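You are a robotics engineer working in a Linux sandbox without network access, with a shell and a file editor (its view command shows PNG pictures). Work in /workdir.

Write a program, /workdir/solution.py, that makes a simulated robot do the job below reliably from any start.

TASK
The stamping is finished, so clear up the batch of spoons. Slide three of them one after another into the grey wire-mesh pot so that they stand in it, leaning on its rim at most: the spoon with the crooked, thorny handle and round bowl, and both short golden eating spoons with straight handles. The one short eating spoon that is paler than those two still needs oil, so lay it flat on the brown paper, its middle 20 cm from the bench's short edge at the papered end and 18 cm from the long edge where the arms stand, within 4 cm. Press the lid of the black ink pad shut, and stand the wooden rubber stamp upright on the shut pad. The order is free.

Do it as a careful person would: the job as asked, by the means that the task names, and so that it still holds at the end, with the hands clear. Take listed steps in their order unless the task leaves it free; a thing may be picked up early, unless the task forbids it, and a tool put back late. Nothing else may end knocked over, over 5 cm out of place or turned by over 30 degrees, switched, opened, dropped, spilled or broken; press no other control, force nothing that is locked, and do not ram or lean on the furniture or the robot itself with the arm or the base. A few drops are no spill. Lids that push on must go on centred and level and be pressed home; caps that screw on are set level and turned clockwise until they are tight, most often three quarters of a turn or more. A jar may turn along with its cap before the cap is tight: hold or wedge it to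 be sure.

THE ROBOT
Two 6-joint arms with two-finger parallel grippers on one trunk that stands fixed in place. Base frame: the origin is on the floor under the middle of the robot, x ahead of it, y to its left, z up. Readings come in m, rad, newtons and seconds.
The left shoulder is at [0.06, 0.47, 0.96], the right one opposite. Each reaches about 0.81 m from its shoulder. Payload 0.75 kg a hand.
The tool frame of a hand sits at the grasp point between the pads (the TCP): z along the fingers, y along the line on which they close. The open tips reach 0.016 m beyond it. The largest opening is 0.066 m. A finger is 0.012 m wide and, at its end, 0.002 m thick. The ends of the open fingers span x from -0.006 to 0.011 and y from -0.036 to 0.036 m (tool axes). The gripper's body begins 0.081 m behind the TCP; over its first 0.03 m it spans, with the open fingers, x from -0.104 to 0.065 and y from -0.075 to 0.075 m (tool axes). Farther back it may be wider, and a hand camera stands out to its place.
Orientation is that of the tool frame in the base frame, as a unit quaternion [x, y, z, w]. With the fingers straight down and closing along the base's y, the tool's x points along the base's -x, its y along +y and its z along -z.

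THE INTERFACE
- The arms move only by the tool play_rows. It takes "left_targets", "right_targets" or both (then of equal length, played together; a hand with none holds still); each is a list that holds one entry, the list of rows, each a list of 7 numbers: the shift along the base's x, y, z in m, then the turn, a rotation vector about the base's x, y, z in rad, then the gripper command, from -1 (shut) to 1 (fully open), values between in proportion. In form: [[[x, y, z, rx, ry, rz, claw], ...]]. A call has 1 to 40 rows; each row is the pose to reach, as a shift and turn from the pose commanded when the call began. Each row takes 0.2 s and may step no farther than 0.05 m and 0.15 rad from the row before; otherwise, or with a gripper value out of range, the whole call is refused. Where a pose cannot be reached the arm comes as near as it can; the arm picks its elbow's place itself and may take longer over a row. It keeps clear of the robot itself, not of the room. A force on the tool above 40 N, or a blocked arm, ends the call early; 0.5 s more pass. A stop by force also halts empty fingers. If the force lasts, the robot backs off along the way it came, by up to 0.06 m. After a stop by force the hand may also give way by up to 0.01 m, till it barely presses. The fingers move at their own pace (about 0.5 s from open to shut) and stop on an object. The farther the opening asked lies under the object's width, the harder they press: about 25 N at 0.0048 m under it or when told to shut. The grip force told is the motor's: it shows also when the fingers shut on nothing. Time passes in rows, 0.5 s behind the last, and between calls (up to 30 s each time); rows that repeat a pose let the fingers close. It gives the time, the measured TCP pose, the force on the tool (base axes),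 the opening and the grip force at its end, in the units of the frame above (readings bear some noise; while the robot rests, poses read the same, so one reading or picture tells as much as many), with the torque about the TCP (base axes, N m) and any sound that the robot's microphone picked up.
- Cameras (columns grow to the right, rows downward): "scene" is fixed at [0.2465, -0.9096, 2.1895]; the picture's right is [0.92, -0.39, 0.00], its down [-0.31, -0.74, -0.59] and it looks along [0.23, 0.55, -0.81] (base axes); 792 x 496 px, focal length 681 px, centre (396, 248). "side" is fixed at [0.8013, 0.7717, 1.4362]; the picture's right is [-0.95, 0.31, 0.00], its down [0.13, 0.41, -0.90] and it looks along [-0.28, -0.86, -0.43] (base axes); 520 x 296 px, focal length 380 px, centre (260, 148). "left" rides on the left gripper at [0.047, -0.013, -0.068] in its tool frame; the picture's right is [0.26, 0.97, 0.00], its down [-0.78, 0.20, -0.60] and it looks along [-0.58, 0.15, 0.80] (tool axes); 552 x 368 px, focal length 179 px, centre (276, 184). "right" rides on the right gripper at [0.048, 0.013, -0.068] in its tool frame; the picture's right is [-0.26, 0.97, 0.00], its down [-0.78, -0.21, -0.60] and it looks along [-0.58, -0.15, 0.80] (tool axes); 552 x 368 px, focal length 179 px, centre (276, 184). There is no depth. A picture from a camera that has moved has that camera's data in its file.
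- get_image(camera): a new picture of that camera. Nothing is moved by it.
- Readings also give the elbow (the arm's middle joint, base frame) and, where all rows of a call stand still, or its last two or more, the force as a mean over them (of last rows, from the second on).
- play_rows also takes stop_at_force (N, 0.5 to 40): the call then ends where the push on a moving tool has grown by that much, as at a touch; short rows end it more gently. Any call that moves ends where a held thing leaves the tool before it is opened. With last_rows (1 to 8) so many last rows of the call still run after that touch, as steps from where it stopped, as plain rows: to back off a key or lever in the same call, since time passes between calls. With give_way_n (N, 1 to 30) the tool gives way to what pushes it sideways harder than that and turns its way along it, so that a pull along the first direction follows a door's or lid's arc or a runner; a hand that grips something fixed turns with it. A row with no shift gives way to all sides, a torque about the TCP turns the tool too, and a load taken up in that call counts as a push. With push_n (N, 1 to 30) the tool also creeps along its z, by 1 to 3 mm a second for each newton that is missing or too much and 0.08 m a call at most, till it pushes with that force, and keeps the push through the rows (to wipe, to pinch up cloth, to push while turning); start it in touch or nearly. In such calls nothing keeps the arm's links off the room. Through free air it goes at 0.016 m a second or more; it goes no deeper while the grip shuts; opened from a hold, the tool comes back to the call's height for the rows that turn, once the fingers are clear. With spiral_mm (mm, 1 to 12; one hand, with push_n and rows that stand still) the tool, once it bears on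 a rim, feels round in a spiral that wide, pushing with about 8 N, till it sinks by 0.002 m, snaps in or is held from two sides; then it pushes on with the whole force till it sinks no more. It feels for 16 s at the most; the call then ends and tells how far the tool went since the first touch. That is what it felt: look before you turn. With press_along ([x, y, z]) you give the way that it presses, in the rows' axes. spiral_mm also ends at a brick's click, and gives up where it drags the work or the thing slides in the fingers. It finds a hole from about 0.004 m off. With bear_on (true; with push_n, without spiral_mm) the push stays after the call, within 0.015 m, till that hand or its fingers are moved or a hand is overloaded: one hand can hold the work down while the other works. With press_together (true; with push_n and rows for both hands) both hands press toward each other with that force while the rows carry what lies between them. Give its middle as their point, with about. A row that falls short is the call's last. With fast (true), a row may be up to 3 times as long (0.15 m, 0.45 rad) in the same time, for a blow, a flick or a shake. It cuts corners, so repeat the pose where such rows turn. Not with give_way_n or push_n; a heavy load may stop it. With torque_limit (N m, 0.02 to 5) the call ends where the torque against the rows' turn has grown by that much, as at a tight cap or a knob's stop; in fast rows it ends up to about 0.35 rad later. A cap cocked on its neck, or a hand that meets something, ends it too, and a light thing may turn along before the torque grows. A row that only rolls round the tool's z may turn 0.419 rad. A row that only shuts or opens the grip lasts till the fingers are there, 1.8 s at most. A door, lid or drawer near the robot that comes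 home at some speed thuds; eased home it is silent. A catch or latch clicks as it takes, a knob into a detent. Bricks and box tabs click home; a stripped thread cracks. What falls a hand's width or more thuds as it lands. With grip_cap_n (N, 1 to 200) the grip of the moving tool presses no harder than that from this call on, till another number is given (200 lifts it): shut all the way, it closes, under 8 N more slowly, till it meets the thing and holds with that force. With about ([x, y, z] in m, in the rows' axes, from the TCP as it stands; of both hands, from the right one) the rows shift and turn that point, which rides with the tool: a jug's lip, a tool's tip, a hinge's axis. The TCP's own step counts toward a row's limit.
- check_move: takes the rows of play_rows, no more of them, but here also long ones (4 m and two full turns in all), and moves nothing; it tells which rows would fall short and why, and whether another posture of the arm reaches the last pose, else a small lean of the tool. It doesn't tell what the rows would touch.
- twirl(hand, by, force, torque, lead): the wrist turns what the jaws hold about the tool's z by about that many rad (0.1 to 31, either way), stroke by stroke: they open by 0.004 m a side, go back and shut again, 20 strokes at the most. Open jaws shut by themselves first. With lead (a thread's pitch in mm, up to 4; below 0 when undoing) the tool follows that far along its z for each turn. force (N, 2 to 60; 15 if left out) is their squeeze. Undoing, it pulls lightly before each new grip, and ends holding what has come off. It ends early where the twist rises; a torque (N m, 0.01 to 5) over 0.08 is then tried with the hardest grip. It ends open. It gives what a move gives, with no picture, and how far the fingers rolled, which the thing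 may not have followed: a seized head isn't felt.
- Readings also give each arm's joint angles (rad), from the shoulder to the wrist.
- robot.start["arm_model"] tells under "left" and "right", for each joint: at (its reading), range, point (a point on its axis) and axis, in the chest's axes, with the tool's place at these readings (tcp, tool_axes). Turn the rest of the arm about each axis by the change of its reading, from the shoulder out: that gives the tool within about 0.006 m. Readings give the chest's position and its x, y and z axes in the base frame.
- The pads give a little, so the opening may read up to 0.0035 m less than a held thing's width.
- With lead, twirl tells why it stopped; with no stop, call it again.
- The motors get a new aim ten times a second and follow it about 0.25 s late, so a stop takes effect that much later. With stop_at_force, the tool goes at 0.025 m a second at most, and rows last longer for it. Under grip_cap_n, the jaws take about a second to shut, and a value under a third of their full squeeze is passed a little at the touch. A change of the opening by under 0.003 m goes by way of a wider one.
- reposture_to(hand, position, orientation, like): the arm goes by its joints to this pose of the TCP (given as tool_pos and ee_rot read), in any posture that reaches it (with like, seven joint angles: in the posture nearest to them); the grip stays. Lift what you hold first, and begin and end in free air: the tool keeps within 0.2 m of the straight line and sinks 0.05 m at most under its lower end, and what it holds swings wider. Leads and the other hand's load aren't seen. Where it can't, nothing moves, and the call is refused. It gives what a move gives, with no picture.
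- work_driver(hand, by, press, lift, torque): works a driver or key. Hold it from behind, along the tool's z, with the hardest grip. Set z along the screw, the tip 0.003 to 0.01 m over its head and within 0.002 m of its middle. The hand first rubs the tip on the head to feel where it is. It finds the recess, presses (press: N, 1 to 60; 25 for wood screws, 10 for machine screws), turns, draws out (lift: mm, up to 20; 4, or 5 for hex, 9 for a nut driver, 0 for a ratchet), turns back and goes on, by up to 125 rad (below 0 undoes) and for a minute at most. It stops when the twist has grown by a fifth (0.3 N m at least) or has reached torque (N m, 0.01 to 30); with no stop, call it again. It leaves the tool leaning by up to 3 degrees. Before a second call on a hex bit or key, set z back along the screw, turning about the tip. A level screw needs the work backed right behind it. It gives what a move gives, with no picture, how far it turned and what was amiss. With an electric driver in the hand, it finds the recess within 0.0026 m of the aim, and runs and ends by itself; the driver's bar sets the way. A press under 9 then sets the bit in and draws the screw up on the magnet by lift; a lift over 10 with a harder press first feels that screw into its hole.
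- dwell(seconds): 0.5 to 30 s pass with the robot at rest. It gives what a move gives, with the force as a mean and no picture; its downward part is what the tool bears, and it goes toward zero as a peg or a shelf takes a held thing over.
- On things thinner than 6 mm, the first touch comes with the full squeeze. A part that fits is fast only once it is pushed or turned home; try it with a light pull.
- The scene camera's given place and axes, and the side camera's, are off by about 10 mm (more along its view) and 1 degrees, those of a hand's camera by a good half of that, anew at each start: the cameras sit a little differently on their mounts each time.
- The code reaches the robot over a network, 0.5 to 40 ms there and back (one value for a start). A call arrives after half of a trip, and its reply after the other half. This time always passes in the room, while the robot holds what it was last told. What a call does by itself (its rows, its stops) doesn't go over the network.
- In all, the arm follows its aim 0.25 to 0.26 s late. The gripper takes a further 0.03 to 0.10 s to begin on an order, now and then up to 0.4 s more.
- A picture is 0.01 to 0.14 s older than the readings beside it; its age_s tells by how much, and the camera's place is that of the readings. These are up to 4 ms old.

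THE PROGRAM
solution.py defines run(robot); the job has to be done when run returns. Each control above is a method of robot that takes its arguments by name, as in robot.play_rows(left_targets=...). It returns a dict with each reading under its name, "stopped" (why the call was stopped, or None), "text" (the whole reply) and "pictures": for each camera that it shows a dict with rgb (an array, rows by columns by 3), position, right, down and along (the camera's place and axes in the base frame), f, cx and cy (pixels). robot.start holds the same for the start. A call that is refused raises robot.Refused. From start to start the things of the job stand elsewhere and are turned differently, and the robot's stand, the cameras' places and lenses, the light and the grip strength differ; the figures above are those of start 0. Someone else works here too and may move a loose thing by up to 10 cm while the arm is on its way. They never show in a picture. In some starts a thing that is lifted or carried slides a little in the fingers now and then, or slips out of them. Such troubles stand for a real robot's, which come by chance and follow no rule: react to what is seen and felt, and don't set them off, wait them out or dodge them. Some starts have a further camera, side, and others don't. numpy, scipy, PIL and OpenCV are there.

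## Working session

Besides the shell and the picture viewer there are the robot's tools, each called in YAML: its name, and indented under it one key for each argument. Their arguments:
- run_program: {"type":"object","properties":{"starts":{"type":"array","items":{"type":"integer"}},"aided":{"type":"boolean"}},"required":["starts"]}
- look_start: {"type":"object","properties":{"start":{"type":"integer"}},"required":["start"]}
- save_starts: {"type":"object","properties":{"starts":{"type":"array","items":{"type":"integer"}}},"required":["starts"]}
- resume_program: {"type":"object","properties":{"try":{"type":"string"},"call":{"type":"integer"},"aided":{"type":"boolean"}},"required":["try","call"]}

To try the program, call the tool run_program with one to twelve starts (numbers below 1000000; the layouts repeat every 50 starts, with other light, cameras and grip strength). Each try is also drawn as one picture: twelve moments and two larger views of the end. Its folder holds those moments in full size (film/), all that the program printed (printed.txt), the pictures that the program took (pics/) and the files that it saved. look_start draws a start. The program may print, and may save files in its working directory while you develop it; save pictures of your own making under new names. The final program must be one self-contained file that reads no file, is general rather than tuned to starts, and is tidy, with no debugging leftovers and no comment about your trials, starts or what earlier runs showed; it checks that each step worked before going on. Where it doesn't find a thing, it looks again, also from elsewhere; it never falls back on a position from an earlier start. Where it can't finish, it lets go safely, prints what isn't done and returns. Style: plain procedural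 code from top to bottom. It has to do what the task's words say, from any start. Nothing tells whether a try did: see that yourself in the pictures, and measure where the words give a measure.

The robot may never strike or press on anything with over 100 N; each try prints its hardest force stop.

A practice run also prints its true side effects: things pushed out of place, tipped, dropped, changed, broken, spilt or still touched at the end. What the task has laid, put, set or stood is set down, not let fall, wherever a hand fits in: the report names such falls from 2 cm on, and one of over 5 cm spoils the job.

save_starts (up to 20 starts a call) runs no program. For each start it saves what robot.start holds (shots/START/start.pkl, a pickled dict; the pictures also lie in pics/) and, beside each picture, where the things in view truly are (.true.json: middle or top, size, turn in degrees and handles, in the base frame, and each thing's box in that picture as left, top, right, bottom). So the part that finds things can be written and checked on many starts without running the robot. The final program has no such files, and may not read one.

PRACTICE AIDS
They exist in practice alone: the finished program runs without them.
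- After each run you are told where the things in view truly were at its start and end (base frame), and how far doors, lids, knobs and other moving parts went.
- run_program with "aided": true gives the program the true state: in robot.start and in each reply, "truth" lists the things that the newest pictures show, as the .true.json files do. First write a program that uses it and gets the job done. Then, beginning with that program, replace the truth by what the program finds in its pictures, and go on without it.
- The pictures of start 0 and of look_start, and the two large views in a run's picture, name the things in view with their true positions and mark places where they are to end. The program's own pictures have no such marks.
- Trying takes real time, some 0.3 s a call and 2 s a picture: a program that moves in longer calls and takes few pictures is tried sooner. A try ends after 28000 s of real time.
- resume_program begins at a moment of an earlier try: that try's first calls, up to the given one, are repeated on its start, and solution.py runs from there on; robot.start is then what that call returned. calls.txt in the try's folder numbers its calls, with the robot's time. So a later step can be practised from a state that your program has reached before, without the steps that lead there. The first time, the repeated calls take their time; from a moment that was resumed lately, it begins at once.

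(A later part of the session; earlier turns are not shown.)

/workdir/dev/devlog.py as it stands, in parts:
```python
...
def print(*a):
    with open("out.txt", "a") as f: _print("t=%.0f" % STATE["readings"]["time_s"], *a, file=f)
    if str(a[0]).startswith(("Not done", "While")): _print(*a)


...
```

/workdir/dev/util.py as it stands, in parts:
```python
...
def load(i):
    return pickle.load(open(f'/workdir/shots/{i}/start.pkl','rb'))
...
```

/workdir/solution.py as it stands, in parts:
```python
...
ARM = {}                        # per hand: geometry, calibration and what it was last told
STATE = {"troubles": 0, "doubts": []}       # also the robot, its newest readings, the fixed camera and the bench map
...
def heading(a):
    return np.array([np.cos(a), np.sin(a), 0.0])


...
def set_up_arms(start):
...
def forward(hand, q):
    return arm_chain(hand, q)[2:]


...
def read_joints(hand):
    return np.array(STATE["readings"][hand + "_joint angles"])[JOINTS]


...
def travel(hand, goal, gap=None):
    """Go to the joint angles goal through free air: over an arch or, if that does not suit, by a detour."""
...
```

```bash
cd /workdir/dev; cat > /tmp/e.py <<'E'
import pickle,numpy as np,glob
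np.set_printoptions(linewidth=200,suppress=True)
for r in ['027_start26','027_start25','027_start31']:
    M=pickle.load(open(f'/workdir/runs/{r}/moves.pkl','rb'))
    out=[l for l in open(f'/workdir/runs/{r}/out.txt') if 'stopped' in l]
    print(r); print(''.join(o[:140].rstrip()+'\n' for o in out))
    last={}
    for t,h,miss,sag,st,gap,tr in M:
        if h in last and (abs(sag-last[h])[:3].max()>0.006 or abs(sag-last[h])[3:].max()>0.03): print(int(t),h,(1000*miss).round(),(1000*sag[:3]).round(),sag[3:].round(3),st[-2:])
        last[h]=sag
E
python3 - < /tmp/e.py | head -120
```

```text
027_start26
t=92 Looking again: the left arm was stopped: stopped in row 4 (left hand): the held thing left the tool; the commanded pose is now the meas
t=173 Looking again: the left arm was stopped: stopped in row 9 (left hand): the held thing left the tool; the commanded pose is now the mea
t=284 Looking again: the right arm was stopped: stopped in row 9 (right hand): the held thing left the tool; the commanded pose is now the m
t=433 Looking again: the right arm was stopped: stopped in row 1 (right hand): the held thing left the tool; the commanded pose is now the m

13 right [ 2.  1. -1.] [-1. -2. -5.] [ 0.013 -0.016 -0.002] ['travel', 'follow']
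23 right [-1.  1. -0.] [-0. -3. -6.] [-0.018  0.003 -0.012] ['travel', 'follow']
131 left [ 0.  1. -2.] [ 1. -2. -0.] [-0.001 -0.021  0.005] ['travel', 'follow']
176 left [-1. -1. -6.] [ 1. -0. 10.] [-0.001 -0.001  0.004] ['travel', 'follow']
257 left [ 1. -1.  7.] [-2.  3.  9.] [0.01  0.005 0.002] ['travel', 'follow']
287 right [-3. -1. -7.] [ 0. -2.  6.] [ 0.006  0.006 -0.009] ['travel', 'follow']
304 right [-0.  6. -8.] [-5. -8. 15.] [ 0.009 -0.003 -0.012] ['travel', 'follow']
315 left [ 7. -4. -0.] [-5.  4. 11.] [ 0.005 -0.003  0.004] ['travel', 'follow']
430 right [-1. -0. -7.] [-3. -2. 13.] [ 0.012 -0.013  0.   ] ['glide', 'follow']
517 right [-1. -1. -8.] [-3. -0. 23.] [ 0.019 -0.026 -0.002] ['glide', 'follow']
523 right [-2. -0. -8.] [-3. -3. 22.] [ 0.016 -0.023 -0.002] ['glide', 'follow']
540 left [ 0. -0. -0.] [-7.  3. 15.] [-0.015  0.017 -0.009] ['travel', 'follow']
574 right [ 1. -0.  1.] [-3. -3. 17.] [ 0.017  0.003 -0.011] ['travel', 'follow']
592 right [-7. -3.  2.] [-1.  0. 17.] [0.022 0.006 0.004] ['travel', 'follow']
608 right [ 1.  4. -7.] [-4. -5. 23.] [ 0.01   0.008 -0.01 ] ['travel', 'follow']
669 right [ 2.  1. -1.] [-3. -2. 17.] [-0.019  0.021 -0.003] ['travel', 'follow']
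793 right [ 1.  3. -7.] [-5. -5. 23.] [ 0.017  0.005 -0.009] ['travel', 'follow']
027_start25

22 right [ 1.  2. -2.] [-0. -1. -5.] [-0.02   0.002 -0.012] ['travel', 'follow']
42 left [-0. -1. -6.] [ 2.  1. -1.] [-0.005 -0.022 -0.001] ['travel', 'follow']
86 left [ -2.   5. -11.] [ 3. -1.  2.] [ 0.008 -0.     0.004] ['glide', 'follow']
121 right [-1.  0.  2.] [-1. -1. -6.] [-0.021 -0.001 -0.01 ] ['travel', 'follow']
127 right [-8. -1.  0.] [ 4.  2. -5.] [-0.001  0.015 -0.002] ['travel', 'follow']
139 left [-2. -0. -3.] [ 2.  1. -3.] [ 0.002 -0.026 -0.001] ['travel', 'follow']
185 right [7. 2. 2.] [-3.  0. -7.] [-0.008  0.016  0.017] ['travel', 'follow']
187 left [-0. -3. -7.] [2. 2. 4.] [-0.004  0.002  0.008] ['glide', 'follow']
207 left [-1. -0. 11.] [  2.  -2. -10.] [-0.01   0.006 -0.008] ['travel', 'follow']
239 right [-6.  0.  0.] [ 4. -1. -6.] [-0.004  0.018 -0.001] ['travel', 'follow']
256 right [-2.  3.  1.] [-0. -2. -6.] [-0.021  0.005 -0.008] ['travel', 'follow']
274 left [ 0. -2. -5.] [ 1. -0. -2.] [ 0.    -0.027 -0.005] ['travel', 'follow']
358 right [-3. -3.  9.] [  2.   1. -11.] [ 0.002 -0.009 -0.001] ['travel', 'follow']
369 right [ 2.  2. -6.] [ 0. -1. -5.] [-0.013  0.011  0.001] ['travel', 'follow']
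376 right [ -0.  -5. -12.] [-1.  2.  2.] [-0.004  0.005  0.003] ['glide', 'follow']
380 right [-0.  6. -2.] [-0. -4.  3.] [ 0.006  0.    -0.003] ['travel', 'follow']
386 right [-3. -3.  7.] [ 1. -1. -7.] [-0.011  0.012  0.011] ['travel', 'follow']
400 right [ 3.  0. -2.] [-0. -0. -4.] [ 0.016 -0.012  0.002] ['travel', 'follow']
430 left [-1.  2. -6.] [ 1. -2. -1.] [-0.001 -0.027 -0.007] ['travel', 'follow']
474 right [-1. -1. -7.] [-0.  1.  1.] [0.012 0.007 0.004] ['glide', 'follow']
529 right [-1. -4.  7.] [-0. -1. -7.] [ 0.013  0.007 -0.001] ['travel', 'follow']
591 left [-1. -2. -6.] [1. 1. 1.] [ 0.002 -0.025  0.002] ['travel', 'follow']
655 right [-5.  1.  7.] [ 1. -0. -7.] [0.001 0.024 0.001] ['travel', 'follow']
661 right [ 1. -0. -0.] [-1.  0. -7.] [ 0.013 -0.01  -0.004] ['travel', 'follow']
691 left [-0. -3. -3.] [ 1.  1. -2.] [ 0.005 -0.029  0.005] ['travel', 'follow']
027_start31
t=263 Looking again: the right arm was stopped: stopped in row 4 (right hand): the held thing left the tool; the commanded pose is now the m

13 right [ 5. -1.  2.] [-3. -1. -6.] [ 0.018 -0.01  -0.003] ['travel', 'follow']
109 left [-3.  1.  6.] [ 4.  1. -7.] [0.026 0.006 0.002] ['travel', 'follow']
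115 right [ 2.  3. -3.] [-0. -2. -5.] [ 0.018 -0.014 -0.006] ['travel', 'follow']
120 right [ 1. -2. -0.] [-2. -0. -5.] [0.015 0.018 0.009] ['travel', 'follow']
126 right [-1. -1.  0.] [-0.  0. -5.] [-0.017  0.004 -0.009] ['travel', 'follow']
144 left [ 0.  3. -6.] [ 0. -3. -4.] [ 0.001 -0.027  0.003] ['travel', 'follow']
186 left [-4.  3.  7.] [ 3. -3. -9.] [0.018 0.007 0.   ] ['travel', 'follow']
193 right [ 2.  1. -1.] [ 1. -0. -4.] [ 0.012 -0.014 -0.009] ['travel', 'follow']
257 right [ 0.  1. 10.] [ -1.   0. -12.] [-0.027 -0.017  0.029] ['glide', 'follow']
258 right [-0.  2. 20.] [ -0.  -2. -31.] [-0.047 -0.023  0.052] ['glide', 'follow']
260 right [1. 1. 1.] [ -1.  -3. -32.] [-0.052  0.011  0.025] ['glide', 'follow']
264 right [-3. -1. -7.] [  1.  -3. -25.] [-0.046  0.007  0.021] ['withdraw', 'follow']
269 right [1. 5. 5.] [  0.  -8. -29.] [0.021 0.05  0.003] ['travel', 'follow']
276 right [ 1. -3. -1.] [  0.  -5. -28.] [ 0.041 -0.041 -0.006] ['travel', 'follow']
280 right [ 1. -2. -4.] [ -2.  -5. -24.] [0.043 0.033 0.029] ['travel', 'follow']
286 right [-2.  2.  5.] [  1.  -7. -29.] [-0.049  0.024 -0.028] ['travel', 'follow']
294 right [-4. -2. -1.] [  5.  -4. -28.] [0.009 0.063 0.007] ['travel', 'follow']
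306 left [ 1.  4. -5.] [-2. -3. -5.] [-0.003 -0.026  0.001] ['travel', 'follow']
309 left [-4. -1.  7.] [  3.  -2. -11.] [ 0.007 -0.014 -0.002] ['travel', 'follow']
362 right [ 4. -1. -2.] [  1.  -5. -28.] [ 0.055 -0.031 -0.006] ['travel', 'follow']
367 right [  4.   0. -10.] [ -4.  -6. -18.] [0.049 0.024 0.029] ['travel', 'follow']
372 right [-5.  1.  8.] [  1.  -8. -26.] [-0.028  0.03  -0.03 ] ['travel', 'follow']
375 right [-1. -1.  1.] [  2.  -7. -27.] [-0.063  0.001 -0.018] ['travel', 'follow']
380 right [-1. -0.  3.] [  3.  -5. -29.] [0.006 0.063 0.002] ['travel', 'follow']
392 left [-0. -1. -4.] [ 0.  1. -5.] [ 0.004 -0.032  0.006] ['travel', 'follow']
425 right [ 5.  2. -0.] [ -2.  -7. -29.] [0.038 0.046 0.004] ['travel', 'follow']
444 left [ 1.  0. -1.] [-2.  0. -7.] [-0.014  0.013 -0.017] ['travel', 'follow']
460 left [-3.  2.  3.] [  1.  -1. -10.] [0.018 0.003 0.001] ['travel', 'follow']
468 right [-1.  1.  0.] [  0.  -6. -27.] [ 0.031 -0.042 -0.012] ['travel', 'follow']
476 right [-0.  0.  1.] [  0.  -5. -27.] [0.054 0.014 0.026] ['travel', 'follow']
494 right [-2. -1.  1.] [  0.  -5. -26.] [-0.016  0.047  0.012] ['travel', 'follow']
500 right [ 2. -3.  0.] [  2.  -6. -29.] [-0.046 -0.025 -0.031] ['travel', 'follow']
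506 right [-4. -1.  4.] [  5.  -4. -30.] [0.011 0.058 0.006] ['travel', 'follow']
512 right [ 5.  1. -1.] [  1.  -5. -29.] [ 0.05  -0.029 -0.005] ['travel', 'follow']
517 right [  7.   3. -16.] [ -6.  -9. -13.] [0.041 0.023 0.035] ['travel', 'follow']
523 right [-7. -2. 15.] [  1.  -7. -28.] [-0.051  0.02  -0.026] ['travel', 'follow']
525 right [ 1. -2. -0.] [  0.  -6. -28.] [-0.057 -0.01  -0.015] ['travel', 'follow']
531 right [-3. -0.  2.] [  3.  -4. -29.] [0.009 0.061 0.01 ] ['travel', 'follow']
542 left [-2.  0. -3.] [ 1.  1. -6.] [ 0.001 -0.031  0.007] ['travel', 'follow']
589 right [-34. -26.  55.] [ 41.  22. -82.] [ 0.083  0.178 -0.431] ['travel', 'follow']
591 right [-2. -2. -3.] [ 43.  24. -79.] [ 0.099  0.137 -0.437] ['glide', 'follow']
592 right [ 1.  0. -4.] [ 42.  24. -75.] [ 0.135  0.136 -0.431] ['glide', 'follow']
602 right [ 52. -43.   9.] [ -5.  63. -92.] [-0.496 -0.097  0.406] ['travel', 'follow']
605 right [136. 240. -38.] [-149. -165.  -65.] [-0.628  0.369  1.798] ['travel', 'follow']
607 right [-136.   13.  -47.] [ -12. -180.  -14.] [0.17  0.827 1.052] ['travel', 'follow']
608 right [  3. -28. -48.] [ -18. -153.   39.] [1.211 0.858 1.729] ['travel', 'follow']
615 right [-15.  14. -15.] [ -11. -158.   40.] [ 1.56  -1.951 -0.586] ['travel', 'follow']
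619 right [-84.  72.  37.] [  60. -214.   -4.] [0.855 0.364 1.979] ['travel', 'follow']
626 right [158. 221.  66.] [-115. -408.  -86.] [-0.304 -2.03   0.153] ['travel', 'follow']
638 left [-2. -1. -1.] [ 1.  2. -7.] [ 0.    -0.023 -0.001] ['travel', 'follow']
668 right [ 11. -44.  -2.] [-133. -355.  -94.] [ 0.147  0.316 -0.911] ['travel', 'follow']
686 right [-3. -8.  1.] [-131. -352.  -94.] [-0.077  0.01   0.978] ['travel', 'follow']
689 right [-30. -56.  17.] [ -96. -295. -110.] [ 0.291 -0.232  0.813] ['travel', 'follow']
695 right [-11.  -1.   4.] [ -87. -293. -120.] [-0.14  -0.683  0.535] ['travel', 'follow']
701 right [  7.  13. -14.] [ -98. -303. -104.] [-0.752 -0.426  0.195] ['travel', 'follow']
704 right [-9. -3. 10.] [ -91. -298. -110.] [-0.497  0.148  0.727] ['travel', 'follow']
709 right [-0. -2.  6.] [ -91. -295. -117.] [-0.345  0.126  0.819] ['travel', 'follow']
724 left [0. 2. 6.] [ -0.  -2. -12.] [ 0.014 -0.016 -0.003] ['travel', 'follow']
745 right [ 6.  2. -8.] [ -94. -298. -110.] [0.434 0.024 0.78 ] ['travel', 'follow']
749 right [-0. -7. -7.] [ -94. -296. -112.] [ 0.552 -0.507  0.482] ['glide', 'follow']
751 right [-3. -3. -1.] [ -93. -296. -117.] [ 0.271 -0.855  0.352] ['glide', 'follow']
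758 right [ -3.   2. -16.] [ -93. -295. -100.] [-0.061 -0.836  0.519] ['travel', 'follow']
760 right [ 0.  5. 21.] [ -95. -295. -117.] [-0.133 -0.592  0.757] ['glide', 'follow']
762 right [0. 5. 4.] [ -93. -298. -118.] [ 0.11  -0.42   0.859] ['glide', 'follow']
766 right [ 0. -5. 10.] [ -91. -296. -130.] [ 0.354 -0.48   0.737] ['glide', 'follow']
769 right [4. 0. 2.] [ -95. -299. -137.] [ 0.344 -0.666  0.563] ['glide', 'follow']
772 right [ 2. -1.  0.] [ -99. -298. -139.] [ 0.128 -0.753  0.536] ['glide', 'follow']
```

```bash
cd /workdir/runs/027_start31; ls; grep -n "stopped" out.txt | cut -c1-400; awk '{print}' calls.txt | sed -n 1,5p | cut -c1-300; grep -n -E " 58[0-9]\.| 59[0-9]\.| 60[0-9]\." calls.txt | cut -c1-400; cat ../027_start27/out.txt | grep stopped | cut -c1-500
```

```text
calls.txt
film
film.png
log.pkl
moves.pkl
out.txt
pics
printed.txt
solution.py
20:t=263 Looking again: the right arm was stopped: stopped in row 4 (right hand): the held thing left the tool; the commanded pose is now the measured one
1 4.0 s play_rows
2 7.1 s play_rows
3 10.7 s play_rows
4 13.0 s play_rows
5 13.1 s get_image
254:254 585.5 s play_rows
255:255 588.1 s play_rows
256:256 589.3 s play_rows
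257:257 589.3 s get_image
258:258 591.7 s play_rows
259:259 592.6 s play_rows
260:260 593.8 s play_rows
261:261 594.9 s play_rows
262:262 596.2 s play_rows
263:263 601.3 s play_rows
264:264 602.1 s play_rows
265:265 603.0 s play_rows
266:266 604.0 s play_rows
267:267 605.7 s play_rows
268:268 607.6 s play_rows
269:269 607.6 s get_image
270:270 608.6 s play_rows
271:271 608.6 s get_image
t=266 Looking again: the right arm was stopped: stopped in row 4 (right hand): the held thing left the tool; the commanded pose is now the measured one
t=432 Looking again: the right arm was stopped: stopped in row 12 (right hand): the held thing left the tool; the commanded pose is now the measured one
t=951 Looking again: the left arm was stopped: stopped in row 1 (left hand): the force on the tool passed its limit at 44 N (the readings are from after the stop); the commanded pose is now the measured one
```

```bash
cd /workdir/runs; cat */out.txt */printed.txt 2>/dev/null | grep -o "stopped in row.*" | sed -E 's/[0-9]+(\.[0-9]+)?/N/g' | sort | uniq -c | sort -rn | cut -c1-500
```

```text
     21 stopped in row N (right hand): the held thing left the tool; the commanded pose is now the measured one
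      5 stopped in row N (left hand): the held thing left the tool; the commanded pose is now the measured one
      4 stopped in row N (right hand): the force on the tool passed its limit at N N (the readings are from after the stop); the commanded pose is now the measured one
      3 stopped in row N (left hand): the force on the tool passed its limit at N N (the readings are from after the stop); the commanded pose is now the measured one
      2 stopped in row N (right hand): the force on the tool changed by as much as was asked; the commanded pose now lies on the row's line, as far along as the tool got
```

```bash
cd /workdir/dev; cat > /tmp/probe.py <<'E'


def run(robot):
    STATE["robot"], STATE["readings"] = robot, robot.start
    set_up_arms(robot.start)
    np.set_printoptions(precision=3, suppress=True)
    h = "right"
    def show(tag, r):
        STATE["readings"] = r
        p, a = forward(h, read_joints(h))
        t = r["text"]
        print(tag, "stopped:", r["stopped"], "| q", read_joints(h), "p", p, np.array(r["right_tool_pos"]), "t", r["time_s"])
        print("   ", t[:t.find("time_s")][:700].replace("\n", " / "), "...", [k for k in r if not k.startswith(("left", "right", "chest"))])
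    travel(h, np.array([0.5, 0.2, 1.0, 0, 1.5, 0.0]))
    show("base", STATE["readings"])
    d = heading(0.5 * ARM[h]["mirror"])
    show("out", robot.play_rows(right_targets=[[[*(0.02 * k * d), 0, 0, 0, 1] for k in range(1, 11)]]))
    show("still", robot.play_rows(right_targets=[[[0, 0, 0, 0, 0, 0, 1]] * 2]))
    show("back", robot.play_rows(right_targets=[[[*(-0.02 * k * d), 0, 0, 0, 1] for k in range(1, 11)]]))
    show("out and back", robot.play_rows(right_targets=[[[*(0.02 * k * d), 0, 0, 0, 1] for k in [*range(1, 9), *range(7, -1, -1)]]]))
    q = np.array([0.5, 0.2, 1.0, 0, 1.5, 0.0])
    p, a = forward(h, q)
    show("repost", robot.reposture_to(hand=h, position=p.tolist(), orientation=Rotation.from_matrix(a).as_quat().tolist(), like=[*q[:2].tolist(), 0.0, *q[2:].tolist()]))
    show("roll", robot.play_rows(right_targets=[[[0, 0, 0, *(0.14 * k * a[:, 2]), 1] for k in range(1, 21)]]))
    show("roll", robot.play_rows(right_targets=[[[0, 0, 0, *(0.14 * k * a[:, 2]), 1] for k in range(1, 8)]]))
    show("unroll", robot.play_rows(right_targets=[[[0, 0, 0, *(-0.14 * k * a[:, 2]), 1] for k in range(1, 8)]]))
    show("unroll", robot.play_rows(right_targets=[[[0, 0, 0, *(-0.14 * k * a[:, 2]), 1] for k in range(1, 21)]]))
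    show("repost", robot.reposture_to(hand=h, position=p.tolist(), orientation=Rotation.from_matrix(a).as_quat().tolist(), like=[*q[:2].tolist(), 0.0, *q[2:].tolist()]))
E
cat parts/[0-9]*.py /tmp/probe.py > ../solution.py
cat > /tmp/e.py <<'E'
import pickle,numpy as np,glob,collections
np.set_printoptions(linewidth=200,suppress=True)
D=collections.defaultdict(list)
for f in sorted(glob.glob('/workdir/runs/*/moves.pkl')):
    M=pickle.load(open(f,'rb')); r=f.split('/')[-2]
    k=0
    for t,h,miss,sag,st,gap,tr in M:
        if r=='027_start31' and t>585: break
        k=k+1 if st[0]=='lower' else 0
        D[(st[0] if st[1]=='glide' else st[1],k)].append((*(1000*miss),r,t))
for k,v in sorted(D.items()):
    z=np.array([a[2] for a in v]); xy=np.array([np.hypot(*a[:2]) for a in v])
    print(k,len(v),'z',np.percentile(z,[0,5,50,95,100]).round(1),'xy',np.percentile(xy,[50,95,100]).round(1),[(a[3][2:],int(a[4]),round(a[2])) for a in sorted(v,key=lambda a:-a[2])[:3]] if k[0]=='lower' else '')
E
python3 - < /tmp/e.py
```

```text
Traceback (most recent call last):
  File "<stdin>", line 7, in <module>
ValueError: too many values to unpack (expected 7)
```

run_program:
  starts: [0]
  aided: true

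```text
start 0: the program ran to its end; ended at 28 s after 11 calls; force stops 0; side effects: none; picture: runs/028_start0/film.png
truly, at the start (base frame, m): round thorn spoon middle [0.581, -0.17, 0.889], turned 162.0 degrees; brush pot top [0.386, -0.062, 0.884], turned -34.0 degrees; finished eating spoon middle [0.472, 0.055, 0.886], turned 10.0 degrees; finished eating spoon middle [0.49, -0.26, 0.886], turned 0.0 degrees; sanded eating spoon middle [0.49, -0.32, 0.886], turned 0.0 degrees; papered oiling area top [0.73, -0.12, 0.88], turned 90.0 degrees; ink pad lid middle [0.463, 0.223, 0.924], turned to 100.5 degrees (shut 0.0, open 180.0); rubber stamp middle [0.311, 0.065, 0.919], turned 55.0 degrees; ink pad middle [0.419, 0.201, 0.887], turned -64.0 degrees; brush pot middle [0.386, -0.062, 0.929], turned -34.0 degrees; oil pump middle [0.475, 0.4, 1.074], slid to -0.0 (shut 0.0, open 0.013)
truly, at the end (base frame, m): round thorn spoon middle [0.581, -0.17, 0.889], turned 162.0 degrees; brush pot top [0.386, -0.062, 0.884], turned -34.0 degrees; finished eating spoon middle [0.472, 0.055, 0.886], turned 10.0 degrees; finished eating spoon middle [0.49, -0.26, 0.886], turned 0.0 degrees; sanded eating spoon middle [0.49, -0.32, 0.886], turned 0.0 degrees; papered oiling area top [0.73, -0.12, 0.88], turned 90.0 degrees; ink pad lid middle [0.463, 0.223, 0.924], turned to 100.5 degrees (shut 0.0, open 180.0); rubber stamp middle [0.311, 0.065, 0.919], turned 55.0 degrees; ink pad middle [0.419, 0.201, 0.887], turned -64.0 degrees; brush pot middle [0.386, -0.062, 0.929], turned -34.0 degrees; oil pump middle [0.475, 0.4, 1.074], slid to -0.0 (shut 0.0, open 0.013); oil-stained kraft paper middle [0.728, -0.138, 0.88]; square spatula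 middle [0.745, -0.081, 0.887], turned -177.0 degrees
truly, parts that move: ink pad lid turns from 0 (shut) to 180 (open) degrees: 100.5 at the start, 100.5 to 100.5 on the way, 100.5 at the end; oil pump slides from 0 (shut) to 13 (open) mm: -0 at the start, -0 to -0 on the way, -0 at the end
base stopped: None | q [ 0.501  0.208  0.984 -0.003  1.497  0.003] p [ 0.487 -0.237  1.172] [ 0.486 -0.237  1.173] t 4.5
     ... ['stopped', 'text', 'time_s', 'truth', 'pictures']
out stopped: None | q [ 0.504  0.641  0.26  -0.005  1.782  0.005] p [ 0.543 -0.205  1.172] [ 0.543 -0.205  1.172] t 5.9
     ... ['stopped', 'text', 'time_s', 'truth', 'pictures']
still stopped: None | q [ 0.504  0.642  0.258 -0.005  1.782  0.005] p [ 0.543 -0.205  1.172] [ 0.543 -0.205  1.172] t 6.8
     ... ['stopped', 'text', 'time_s', 'truth', 'pictures']
back stopped: None | q [ 0.513 -0.257  1.534 -0.009  1.415  0.014] p [ 0.371 -0.297  1.172] [ 0.37  -0.297  1.173] t 9.4
     ... ['stopped', 'text', 'time_s', 'truth', 'pictures']
out and back stopped: None | q [ 0.513 -0.264  1.543 -0.009  1.412  0.014] p [ 0.369 -0.298  1.172] [ 0.369 -0.298  1.171] t 13.1
     ... ['stopped', 'text', 'time_s', 'truth', 'pictures']
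repost stopped: None | q [ 0.504  0.204  1.014 -0.003  1.499  0.005] p [ 0.483 -0.237  1.163] [ 0.483 -0.237  1.163] t 14.4
     ... ['stopped', 'text', 'time_s', 'truth', 'pictures']
roll stopped: None | q [0.499 0.209 1.007 0.002 1.499 2.791] p [ 0.485 -0.238  1.163] [ 0.485 -0.238  1.163] t 18.9
     ... ['stopped', 'text', 'time_s', 'truth', 'pictures']
roll stopped: None | q [0.492 0.209 1.009 0.009 1.497 3.058] p [ 0.486 -0.239  1.163] [ 0.486 -0.239  1.163] t 20.1
     ... ['stopped', 'text', 'time_s', 'truth', 'pictures']
unroll stopped: None | q [0.492 0.209 1.007 0.007 1.506 2.086] p [ 0.485 -0.24   1.163] [ 0.486 -0.24   1.162] t 22.1
     ... ['stopped', 'text', 'time_s', 'truth', 'pictures']
unroll stopped: None | q [ 0.496  0.213  1.014 -0.003  1.494 -0.705] p [ 0.488 -0.239  1.159] [ 0.487 -0.239  1.16 ] t 26.7
     ... ['stopped', 'text', 'time_s', 'truth', 'pictures']
repost stopped: None | q [ 0.497  0.213  1.011  0.     1.501 -0.007] p [ 0.486 -0.239  1.16 ] [ 0.485 -0.239  1.16 ] t 27.9
     ... ['stopped', 'text', 'time_s', 'truth', 'pictures']
```

```bash
cd /workdir/dev; cat > /tmp/probe.py <<'E'


def run(robot):
    STATE["robot"], STATE["readings"] = robot, robot.start
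    set_up_arms(robot.start)
    np.set_printoptions(precision=4, suppress=True)
    h = "right"
    def show(tag, r, full=False):
        STATE["readings"] = r
        p, a = forward(h, read_joints(h))
        t = r["text"]
        print(tag, "stopped:", r["stopped"], "| q", read_joints(h), "p", p, "t", r["time_s"])
        if full: print("   ", [l[:400] for l in t.split("\n") if not l.startswith(("left", "truth"))], list(r))
    travel(h, np.array([0.5, 0.2, 1.0, 0, 1.5, 0.0]))
    show("base", STATE["readings"], True)
    d = heading(0.5 * ARM[h]["mirror"])
    show("out", robot.play_rows(right_targets=[[[*(0.02 * k * d), 0, 0, 0, 1] for k in range(1, 11)]]), True)
    show("back", robot.play_rows(right_targets=[[[*(-0.02 * k * d), 0, 0, 0, 1] for k in range(1, 4)]]))
    show("out", robot.play_rows(right_targets=[[[*(0.003 * k * d), 0, 0, 0, 1] for k in range(1, 41)]]), True)
    show("back", robot.play_rows(right_targets=[[[*(-0.02 * k * d), 0, 0, 0, 1] for k in range(1, 4)]]))
    show("out last", robot.play_rows(right_targets=[[[*(0.045 * k * d), 0, 0, 0, 1] for k in range(1, 3)]]), True)
    show("back", robot.play_rows(right_targets=[[[*(-0.03 * k * d), 0, 0, 0, 1] for k in range(1, 4)]]))
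    print(robot.check_move(right_targets=[[[*(0.02 * k * d), 0, 0, 0, 1] for k in range(1, 11)]]))
    print(robot.check_move(right_targets=[[[*(0.002 * k * d), 0, 0, 0, 1] for k in range(1, 11)]]))
E
cat parts/[0-9]*.py /tmp/probe.py > ../solution.py
cat > /tmp/e.py <<'E'
import pickle,numpy as np,glob,collections
np.set_printoptions(linewidth=200,suppress=True)
D=collections.defaultdict(list)
for f in sorted(glob.glob('/workdir/runs/*/moves.pkl')):
    M=pickle.load(open(f,'rb')); r=f.split('/')[-2]
    k=0
    if len(M[0])!=7: continue
    for t,h,miss,sag,st,gap,tr in M:
        if r=='027_start31' and t>585: break
        k=k+1 if st[0]=='lower' else 0
        D[(st[0] if st[1]=='glide' else st[1],k)].append((*(1000*miss),r,t))
for k,v in sorted(D.items()):
    z=np.array([a[2] for a in v]); xy=np.array([np.hypot(*a[:2]) for a in v])
    print(k,len(v),'z',np.percentile(z,[0,5,50,95,100]).round(1),'xy',np.percentile(xy,[50,95,100]).round(1),[(a[3][2:],int(a[4]),round(a[2])) for a in sorted(v,key=lambda a:-a[2])[:3]] if k[0]=='lower' else '')
E
python3 - < /tmp/e.py
```

```text
('approach', 0) 32 z [-16.6 -15.   -8.4   2.8   4.6] xy [2.1 6.6 7. ] 
('begin_next', 0) 4 z [4.2 4.3 4.6 5.3 5.5] xy [1.5 2.1 2.1] 
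('lay_down', 0) 30 z [-5.6 -3.2 -0.2  6.2 13.5] xy [2.1 4.2 4.4] 
('line_up', 0) 62 z [-11.8  -6.3  -0.3   3.6   5. ] xy [1.4 4.8 6.2] 
('lower', 0) 139 z [-9.5 -5.  -0.1  4.   8. ] xy [1.2 3.3 4.3] [('3_start15', 375, 8), ('3_start46', 257, 8), ('3_start15', 358, 7)]
('lower', 1) 60 z [-11.   -7.1  -1.    2.3   5.3] xy [1.5 3.1 4.9] [('5_start21', 193, 5), ('7_start31', 478, 5), ('5_start19', 271, 2)]
('lower', 2) 60 z [-4.2 -2.4 -0.2  4.1 10.4] xy [1.  2.2 2.9] [('7_start31', 257, 10), ('7_start25', 223, 5), ('7_start31', 427, 4)]
('lower', 3) 60 z [-2.3 -1.9 -0.   4.1 20.1] xy [1.  2.4 2.8] [('7_start31', 258, 20), ('7_start27', 948, 6), ('7_start25', 476, 5)]
('lower', 4) 13 z [-3.3 -2.   0.8  5.1  5.8] xy [1.  2.7 3.6] [('7_start27', 949, 6), ('7_start27', 261, 5), ('7_start26', 519, 2)]
('lower', 5) 6 z [-1.3 -0.7  1.6  4.5  5.3] xy [1.2 1.6 1.7] [('7_start27', 950, 5), ('5_start22', 231, 2), ('7_start25', 374, 2)]
('move_to', 0) 161 z [-18.8 -13.5   3.2  14.4  18.5] xy [3.4 6.5 8.6] 
('pick_up', 0) 70 z [-11.9  -7.1  -1.1   4.8   9.8] xy [2.  3.8 5.5] 
('shut_lid', 0) 49 z [-8.3 -6.1  2.3  9.3 10.4] xy [1.9 4.5 4.9] 
('slide_into_pot', 0) 113 z [-6.7 -2.8  0.9  5.9  9.4] xy [1.9 4.8 6.6] 
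('stand_on_pad', 0) 18 z [-0.5 -0.3  1.7  3.9  5.2] xy [1.6 3.  3.6] 
('travel', 0) 830 z [-16.4  -4.3   0.1   5.5  15. ] xy [2.6 5.5 8.3] 
('withdraw', 0) 7 z [-6.9 -6.5 -1.1  0.7  0.9] xy [2.1 3.5 3.8] 
```

run_program:
  starts: [0]
  aided: true

```text
start 0: the program ran to its end; ended at 16 s after 9 calls; force stops 0; side effects: none; picture: runs/029_start0/film.png
truly, at the start (base frame, m): round thorn spoon middle [0.581, -0.17, 0.889], turned 162.0 degrees; brush pot top [0.386, -0.062, 0.884], turned -34.0 degrees; finished eating spoon middle [0.472, 0.055, 0.886], turned 10.0 degrees; finished eating spoon middle [0.49, -0.26, 0.886], turned 0.0 degrees; sanded eating spoon middle [0.49, -0.32, 0.886], turned 0.0 degrees; papered oiling area top [0.73, -0.12, 0.88], turned 90.0 degrees; ink pad lid middle [0.463, 0.223, 0.924], turned to 100.5 degrees (shut 0.0, open 180.0); rubber stamp middle [0.311, 0.065, 0.919], turned 55.0 degrees; ink pad middle [0.419, 0.201, 0.887], turned -64.0 degrees; brush pot middle [0.386, -0.062, 0.929], turned -34.0 degrees; oil pump middle [0.475, 0.4, 1.074], slid to -0.0 (shut 0.0, open 0.013)
truly, at the end (base frame, m): round thorn spoon middle [0.581, -0.17, 0.889], turned 162.0 degrees; brush pot top [0.386, -0.062, 0.884], turned -34.0 degrees; finished eating spoon middle [0.472, 0.055, 0.886], turned 10.0 degrees; finished eating spoon middle [0.49, -0.26, 0.886], turned 0.0 degrees; sanded eating spoon middle [0.49, -0.32, 0.886], turned 0.0 degrees; papered oiling area top [0.73, -0.12, 0.88], turned 90.0 degrees; ink pad lid middle [0.463, 0.223, 0.924], turned to 100.5 degrees (shut 0.0, open 180.0); rubber stamp middle [0.311, 0.065, 0.919], turned 55.0 degrees; ink pad middle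 [0.419, 0.201, 0.887], turned -64.0 degrees; brush pot middle [0.386, -0.062, 0.929], turned -34.0 degrees; oil pump middle [0.475, 0.4, 1.074], slid to -0.0 (shut 0.0, open 0.013); oil-stained kraft paper middle [0.728, -0.138, 0.88]; square spatula middle [0.745, -0.081, 0.887], turned -177.0 degrees
truly, parts that move: ink pad lid turns from 0 (shut) to 180 (open) degrees: 100.5 at the start, 100.5 to 100.5 on the way, 100.5 at the end; oil pump slides from 0 (shut) to 13 (open) mm: -0 at the start, -0 to -0 on the way, -0 at the end
, 'centre': [0.475, 0.4, 1.074], 'handles': [[0.45, 0.4, 1.086]], 'moves': 'slides', 'axis': [0.0, 0.0, -1.0], 'now': -0.0, 'shut_open': [0.0, 0.013]}, {'name': 'oil-stained kraft paper', 'centre': [0.728, -0.138, 0.88], 'corners': [[0.345, 0.097, 0.88], [0.345, -0.374, 0.88], [1.112, -0.374, 0.88], [1.112, 0.097, 0.88]], 'top_z': 0.88}, {'name': 'square spatula', 'centre': [0.745, -0.081, 0.887], 'size': [0.261, 0.077, 0.014], 'yaw': -177.0, 'tilt': 0, 'foot_top_z': [0.88, 0.894]}], 'pictures': {}}
{'stopped': None, 'text': 'every row is in reach', 'every row is in reach': '', 'truth': [{'name': 'round thorn spoon', 'centre': [0.581, -0.17, 0.889], 'size': [0.209, 0.054, 0.018], 'yaw': 162.0, 'tilt': 0, 'foot_top_z': [0.88, 0.898]}, {'name': 'brush pot', 'top': [0.386, -0.062, 0.884], 'size': [0.055, 0.055], 'yaw': -34.0}, {'name': 'finished eating spoon', 'centre': [0.472, 0.055, 0.886], 'size': [0.172, 0.04, 0.012], 'yaw': 10.0, 'tilt': 0, 'foot_top_z': [0.88, 0.893]}, {'name': 'finished eating spoon', 'centre': [0.49, -0.26, 0.886], 'size': [0.172, 0.04, 0.012], 'yaw': 0.0, 'tilt': 0, 'foot_top_z': [0.88, 0.893]}, {'name': 'sanded eating spoon', 'centre': [0.49, -0.32, 0.886], 'size': [0.172, 0.04, 0.012], 'yaw': 0.0, 'tilt': 0,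 'foot_top_z': [0.88, 0.892]}, {'name': 'papered oiling area', 'top': [0.73, -0.12, 0.88], 'size': [0.42, 0.72], 'yaw': 90.0}, {'name': 'ink pad lid', 'centre': [0.463, 0.223, 0.924], 'moves': 'turns', 'axis': [-0.44, 0.9, 0.0], 'pivot': [0.452, 0.217, 0.889], 'now': 100.5, 'shut_open': [0.0, 180.0]}, {'name': 'rubber stamp', 'centre': [0.311, 0.065, 0.919], 'size': [0.06, 0.032, 0.078], 'yaw': 55.0, 'tilt': 0, 'foot_top_z': [0.88, 0.958]}, {'name': 'ink pad', 'centre': [0.419, 0.201, 0.887], 'size': [0.106, 0.068, 0.014], 'yaw': -64.0, 'tilt': 0, 'foot_top_z': [0.88, 0.894]}, {'name': 'brush pot', 'centre': [0.386, -0.062, 0.929], 'size': [0.08, 0.08, 0.098], 'yaw': -34.0, 'tilt': 0, 'foot_top_z': [0.88, 0.978]}, {'name': 'oil pump', 'centre': [0.475, 0.4, 1.074], 'handles': [[0.45, 0.4, 1.086]], 'moves': 'slides', 'axis': [0.0, 0.0, -1.0], 'now': -0.0, 'shut_open': [0.0, 0.013]}, {'name': 'oil-stained kraft paper', 'centre': [0.728, -0.138, 0.88], 'corners': [[0.345, 0.097, 0.88], [0.345, -0.374, 0.88], [1.112, -0.374, 0.88], [1.112, 0.097, 0.88]], 'top_z': 0.88}, {'name': 'square spatula', 'centre': [0.745, -0.081, 0.887], 'size': [0.261, 0.077, 0.014], 'yaw': -177.0, 'tilt': 0, 'foot_top_z': [0.88, 0.894]}], 'pictures': {}}
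```

```bash
cd /workdir/runs/029_start0; sed -e "s/'truth': \[.*//" printed.txt | cut -c1-900
```

```text
base stopped: None | q [ 0.501  0.208  0.983 -0.005  1.501  0.003] p [ 0.4866 -0.2374  1.1725] t 4.6
    ['time_s: 4.6', 'right_tool_pos: [0.4867, -0.238, 1.1726]', 'right_ee_rot: [-0.239, 0.945, 0.053, 0.217]', 'right_force: [-16.1, -9.7, -13.0]', 'right_mean force: [-15.99, -8.75, -12.84]', 'right_torque: [-0.2, 0.16, 0.01]', 'right_finger_gap: 0.0662', 'right_grasp_force: 0.0', 'right_joint angles: [0.501, 0.208, 0.0, 0.983, -0.005, 1.501, 0.003]', 'right_elbow: [0.1654, -0.4117, 1.2401]', "right joints allow a turn about the tool's z of: [2.967, -2.967]", 'chest position: [0.0001, 0.0002, 0.9599]', 'chest axes: [[1.0, 0.0, 0.0], [0.0, 1.0, 0.0], [0.0, 0.0, 1.0]]'] ['stopped', 'text', 'time_s', 'left_tool_pos', 'left_ee_rot', 'left_force', 'left_mean force', 'left_torque', 'left_finger_gap', 'left_grasp_force', 'left_joint angles', 'left_elbow', 'right_tool_pos', 'right_ee_rot', 'right_force', 'right_mean force', 'right_torque', 'right_finger_gap', 'right_grasp_force', 'right_joint a
out stopped: None | q [ 0.504  0.658  0.222 -0.005  1.799  0.005] p [ 0.543  -0.2046  1.1732] t 5.9
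    ['time_s: 5.9', 'right_tool_pos: [0.543, -0.205, 1.1733]', 'right_ee_rot: [-0.238, 0.944, 0.055, 0.223]', 'right_force: [-3.8, -3.1, -1.6]', 'right_torque: [0.19, -0.31, 0.02]', 'right_finger_gap: 0.0662', 'right_grasp_force: 0.0', 'right_joint angles: [0.504, 0.658, 0.0, 0.222, -0.005, 1.799, 0.005]', 'right_elbow: [0.2627, -0.3605, 1.1604]', 'right hand out of reach, approached as far as the arm can: row 4 (row 4: the arm is stretched; short by 0.018 m and 0.0 rad)', "right joints allow a turn about the tool's z of: [2.967, -2.967]", 'chest position: [0.0001, 0.0002, 0.9599]', 'chest axes: [[1.0, 0.0, 0.0], [0.0, 1.0, 0.0], [0.0, 0.0, 1.0]]'] ['stopped', 'text', 'time_s', 'left_tool_pos', 'left_ee_rot', 'left_force', 'left_torque', 'left_finger_gap', 'left_grasp_force', 'left_joint angles', 'left_elbow', 'right_tool_pos', 'right_ee_rot', 'right_force', 'right_torque', 'right_finger
back stopped: None | q [ 0.506  0.237  0.974 -0.005  1.492  0.007] p [ 0.4927 -0.2312  1.1623] t 7.1
out stopped: None | q [ 0.506  0.641  0.262 -0.005  1.778  0.007] p [ 0.543  -0.2033  1.1716] t 12.0
    ['time_s: 12.0', 'right_tool_pos: [0.5427, -0.2033, 1.1719]', 'right_ee_rot: [-0.239, 0.944, 0.055, 0.222]', 'right_force: [-10.0, -5.0, -6.0]', 'right_torque: [0.2, -0.31, -0.02]', 'right_finger_gap: 0.0662', 'right_grasp_force: 0.1', 'right_joint angles: [0.506, 0.641, 0.0, 0.262, -0.005, 1.778, 0.007]', 'right_elbow: [0.2575, -0.3603, 1.1656]', 'right hand out of reach, approached as far as the arm can: row 22 (row 22: the arm is stretched; short by 0.004 m and 0.0 rad)', "right joints allow a turn about the tool's z of: [2.967, -2.967]", 'chest position: [0.0001, 0.0002, 0.9599]', 'chest axes: [[1.0, 0.0, 0.0], [0.0, 1.0, 0.0], [0.0, 0.0, 1.0]]'] ['stopped', 'text', 'time_s', 'left_tool_pos',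 'left_ee_rot', 'left_force', 'left_torque', 'left_finger_gap', 'left_grasp_force', 'left_joint angles', 'left_elbow', 'right_tool_pos', 'right_ee_rot', 'right_force', 'right_torque', 'right_
back stopped: None | q [ 0.508  0.253  0.953 -0.007  1.497  0.009] p [ 0.4958 -0.2288  1.1616] t 13.2
out last stopped: None | q [ 0.506  0.644  0.258 -0.005  1.778  0.007] p [ 0.5435 -0.2031  1.1712] t 14.3
    ['time_s: 14.3', 'right_tool_pos: [0.5432, -0.2029, 1.1712]', 'right_ee_rot: [-0.239, 0.944, 0.056, 0.222]', 'right_force: [-8.1, -4.2, -5.7]', 'right_torque: [0.25, -0.25, 0.04]', 'right_finger_gap: 0.0662', 'right_grasp_force: 0.0', 'right_joint angles: [0.506, 0.644, 0.0, 0.258, -0.005, 1.778, 0.007]', 'right_elbow: [0.2577, -0.3601, 1.165]', 'right hand out of reach, approached as far as the arm can: row 2 (row 2: the arm is stretched; short by 0.029 m and 0.0 rad)', "right joints allow a turn about the tool's z of: [2.967, -2.967]", 'chest position: [0.0001, 0.0002, 0.9599]', 'chest axes: [[1.0, 0.0, 0.0], [0.0, 1.0, 0.0], [0.0, 0.0, 1.0]]'] ['stopped', 'text', 'time_s', 'left_tool_pos', 'left_ee_rot', 'left_force', 'left_torque', 'left_finger_gap', 'left_grasp_force', 'left_joint angles', 'left_elbow', 'right_tool_pos', 'right_ee_rot', 'right_force', 'right_torque', 'right_fing
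back stopped: None | q [ 0.508  0.134  1.119 -0.007  1.449  0.009] p [ 0.4707 -0.2428  1.1622] t 15.6
{'stopped': None, 'text': 'right hand would fall short: row 5, 6, 7, 8, 9, 10 (row 5: the arm is stretched; short by 0.009 m and 0.0 rad; no clear posture reaches the last pose from here)', 'right hand would fall short': 'row 5, 6, 7, 8, 9, 10 (row 5: the arm is stretched; short by 0.009 m and 0.0 rad; no clear posture reaches the last pose from here)', 
{'stopped': None, 'text': 'every row is in reach', 'every row is in reach': '', 
```

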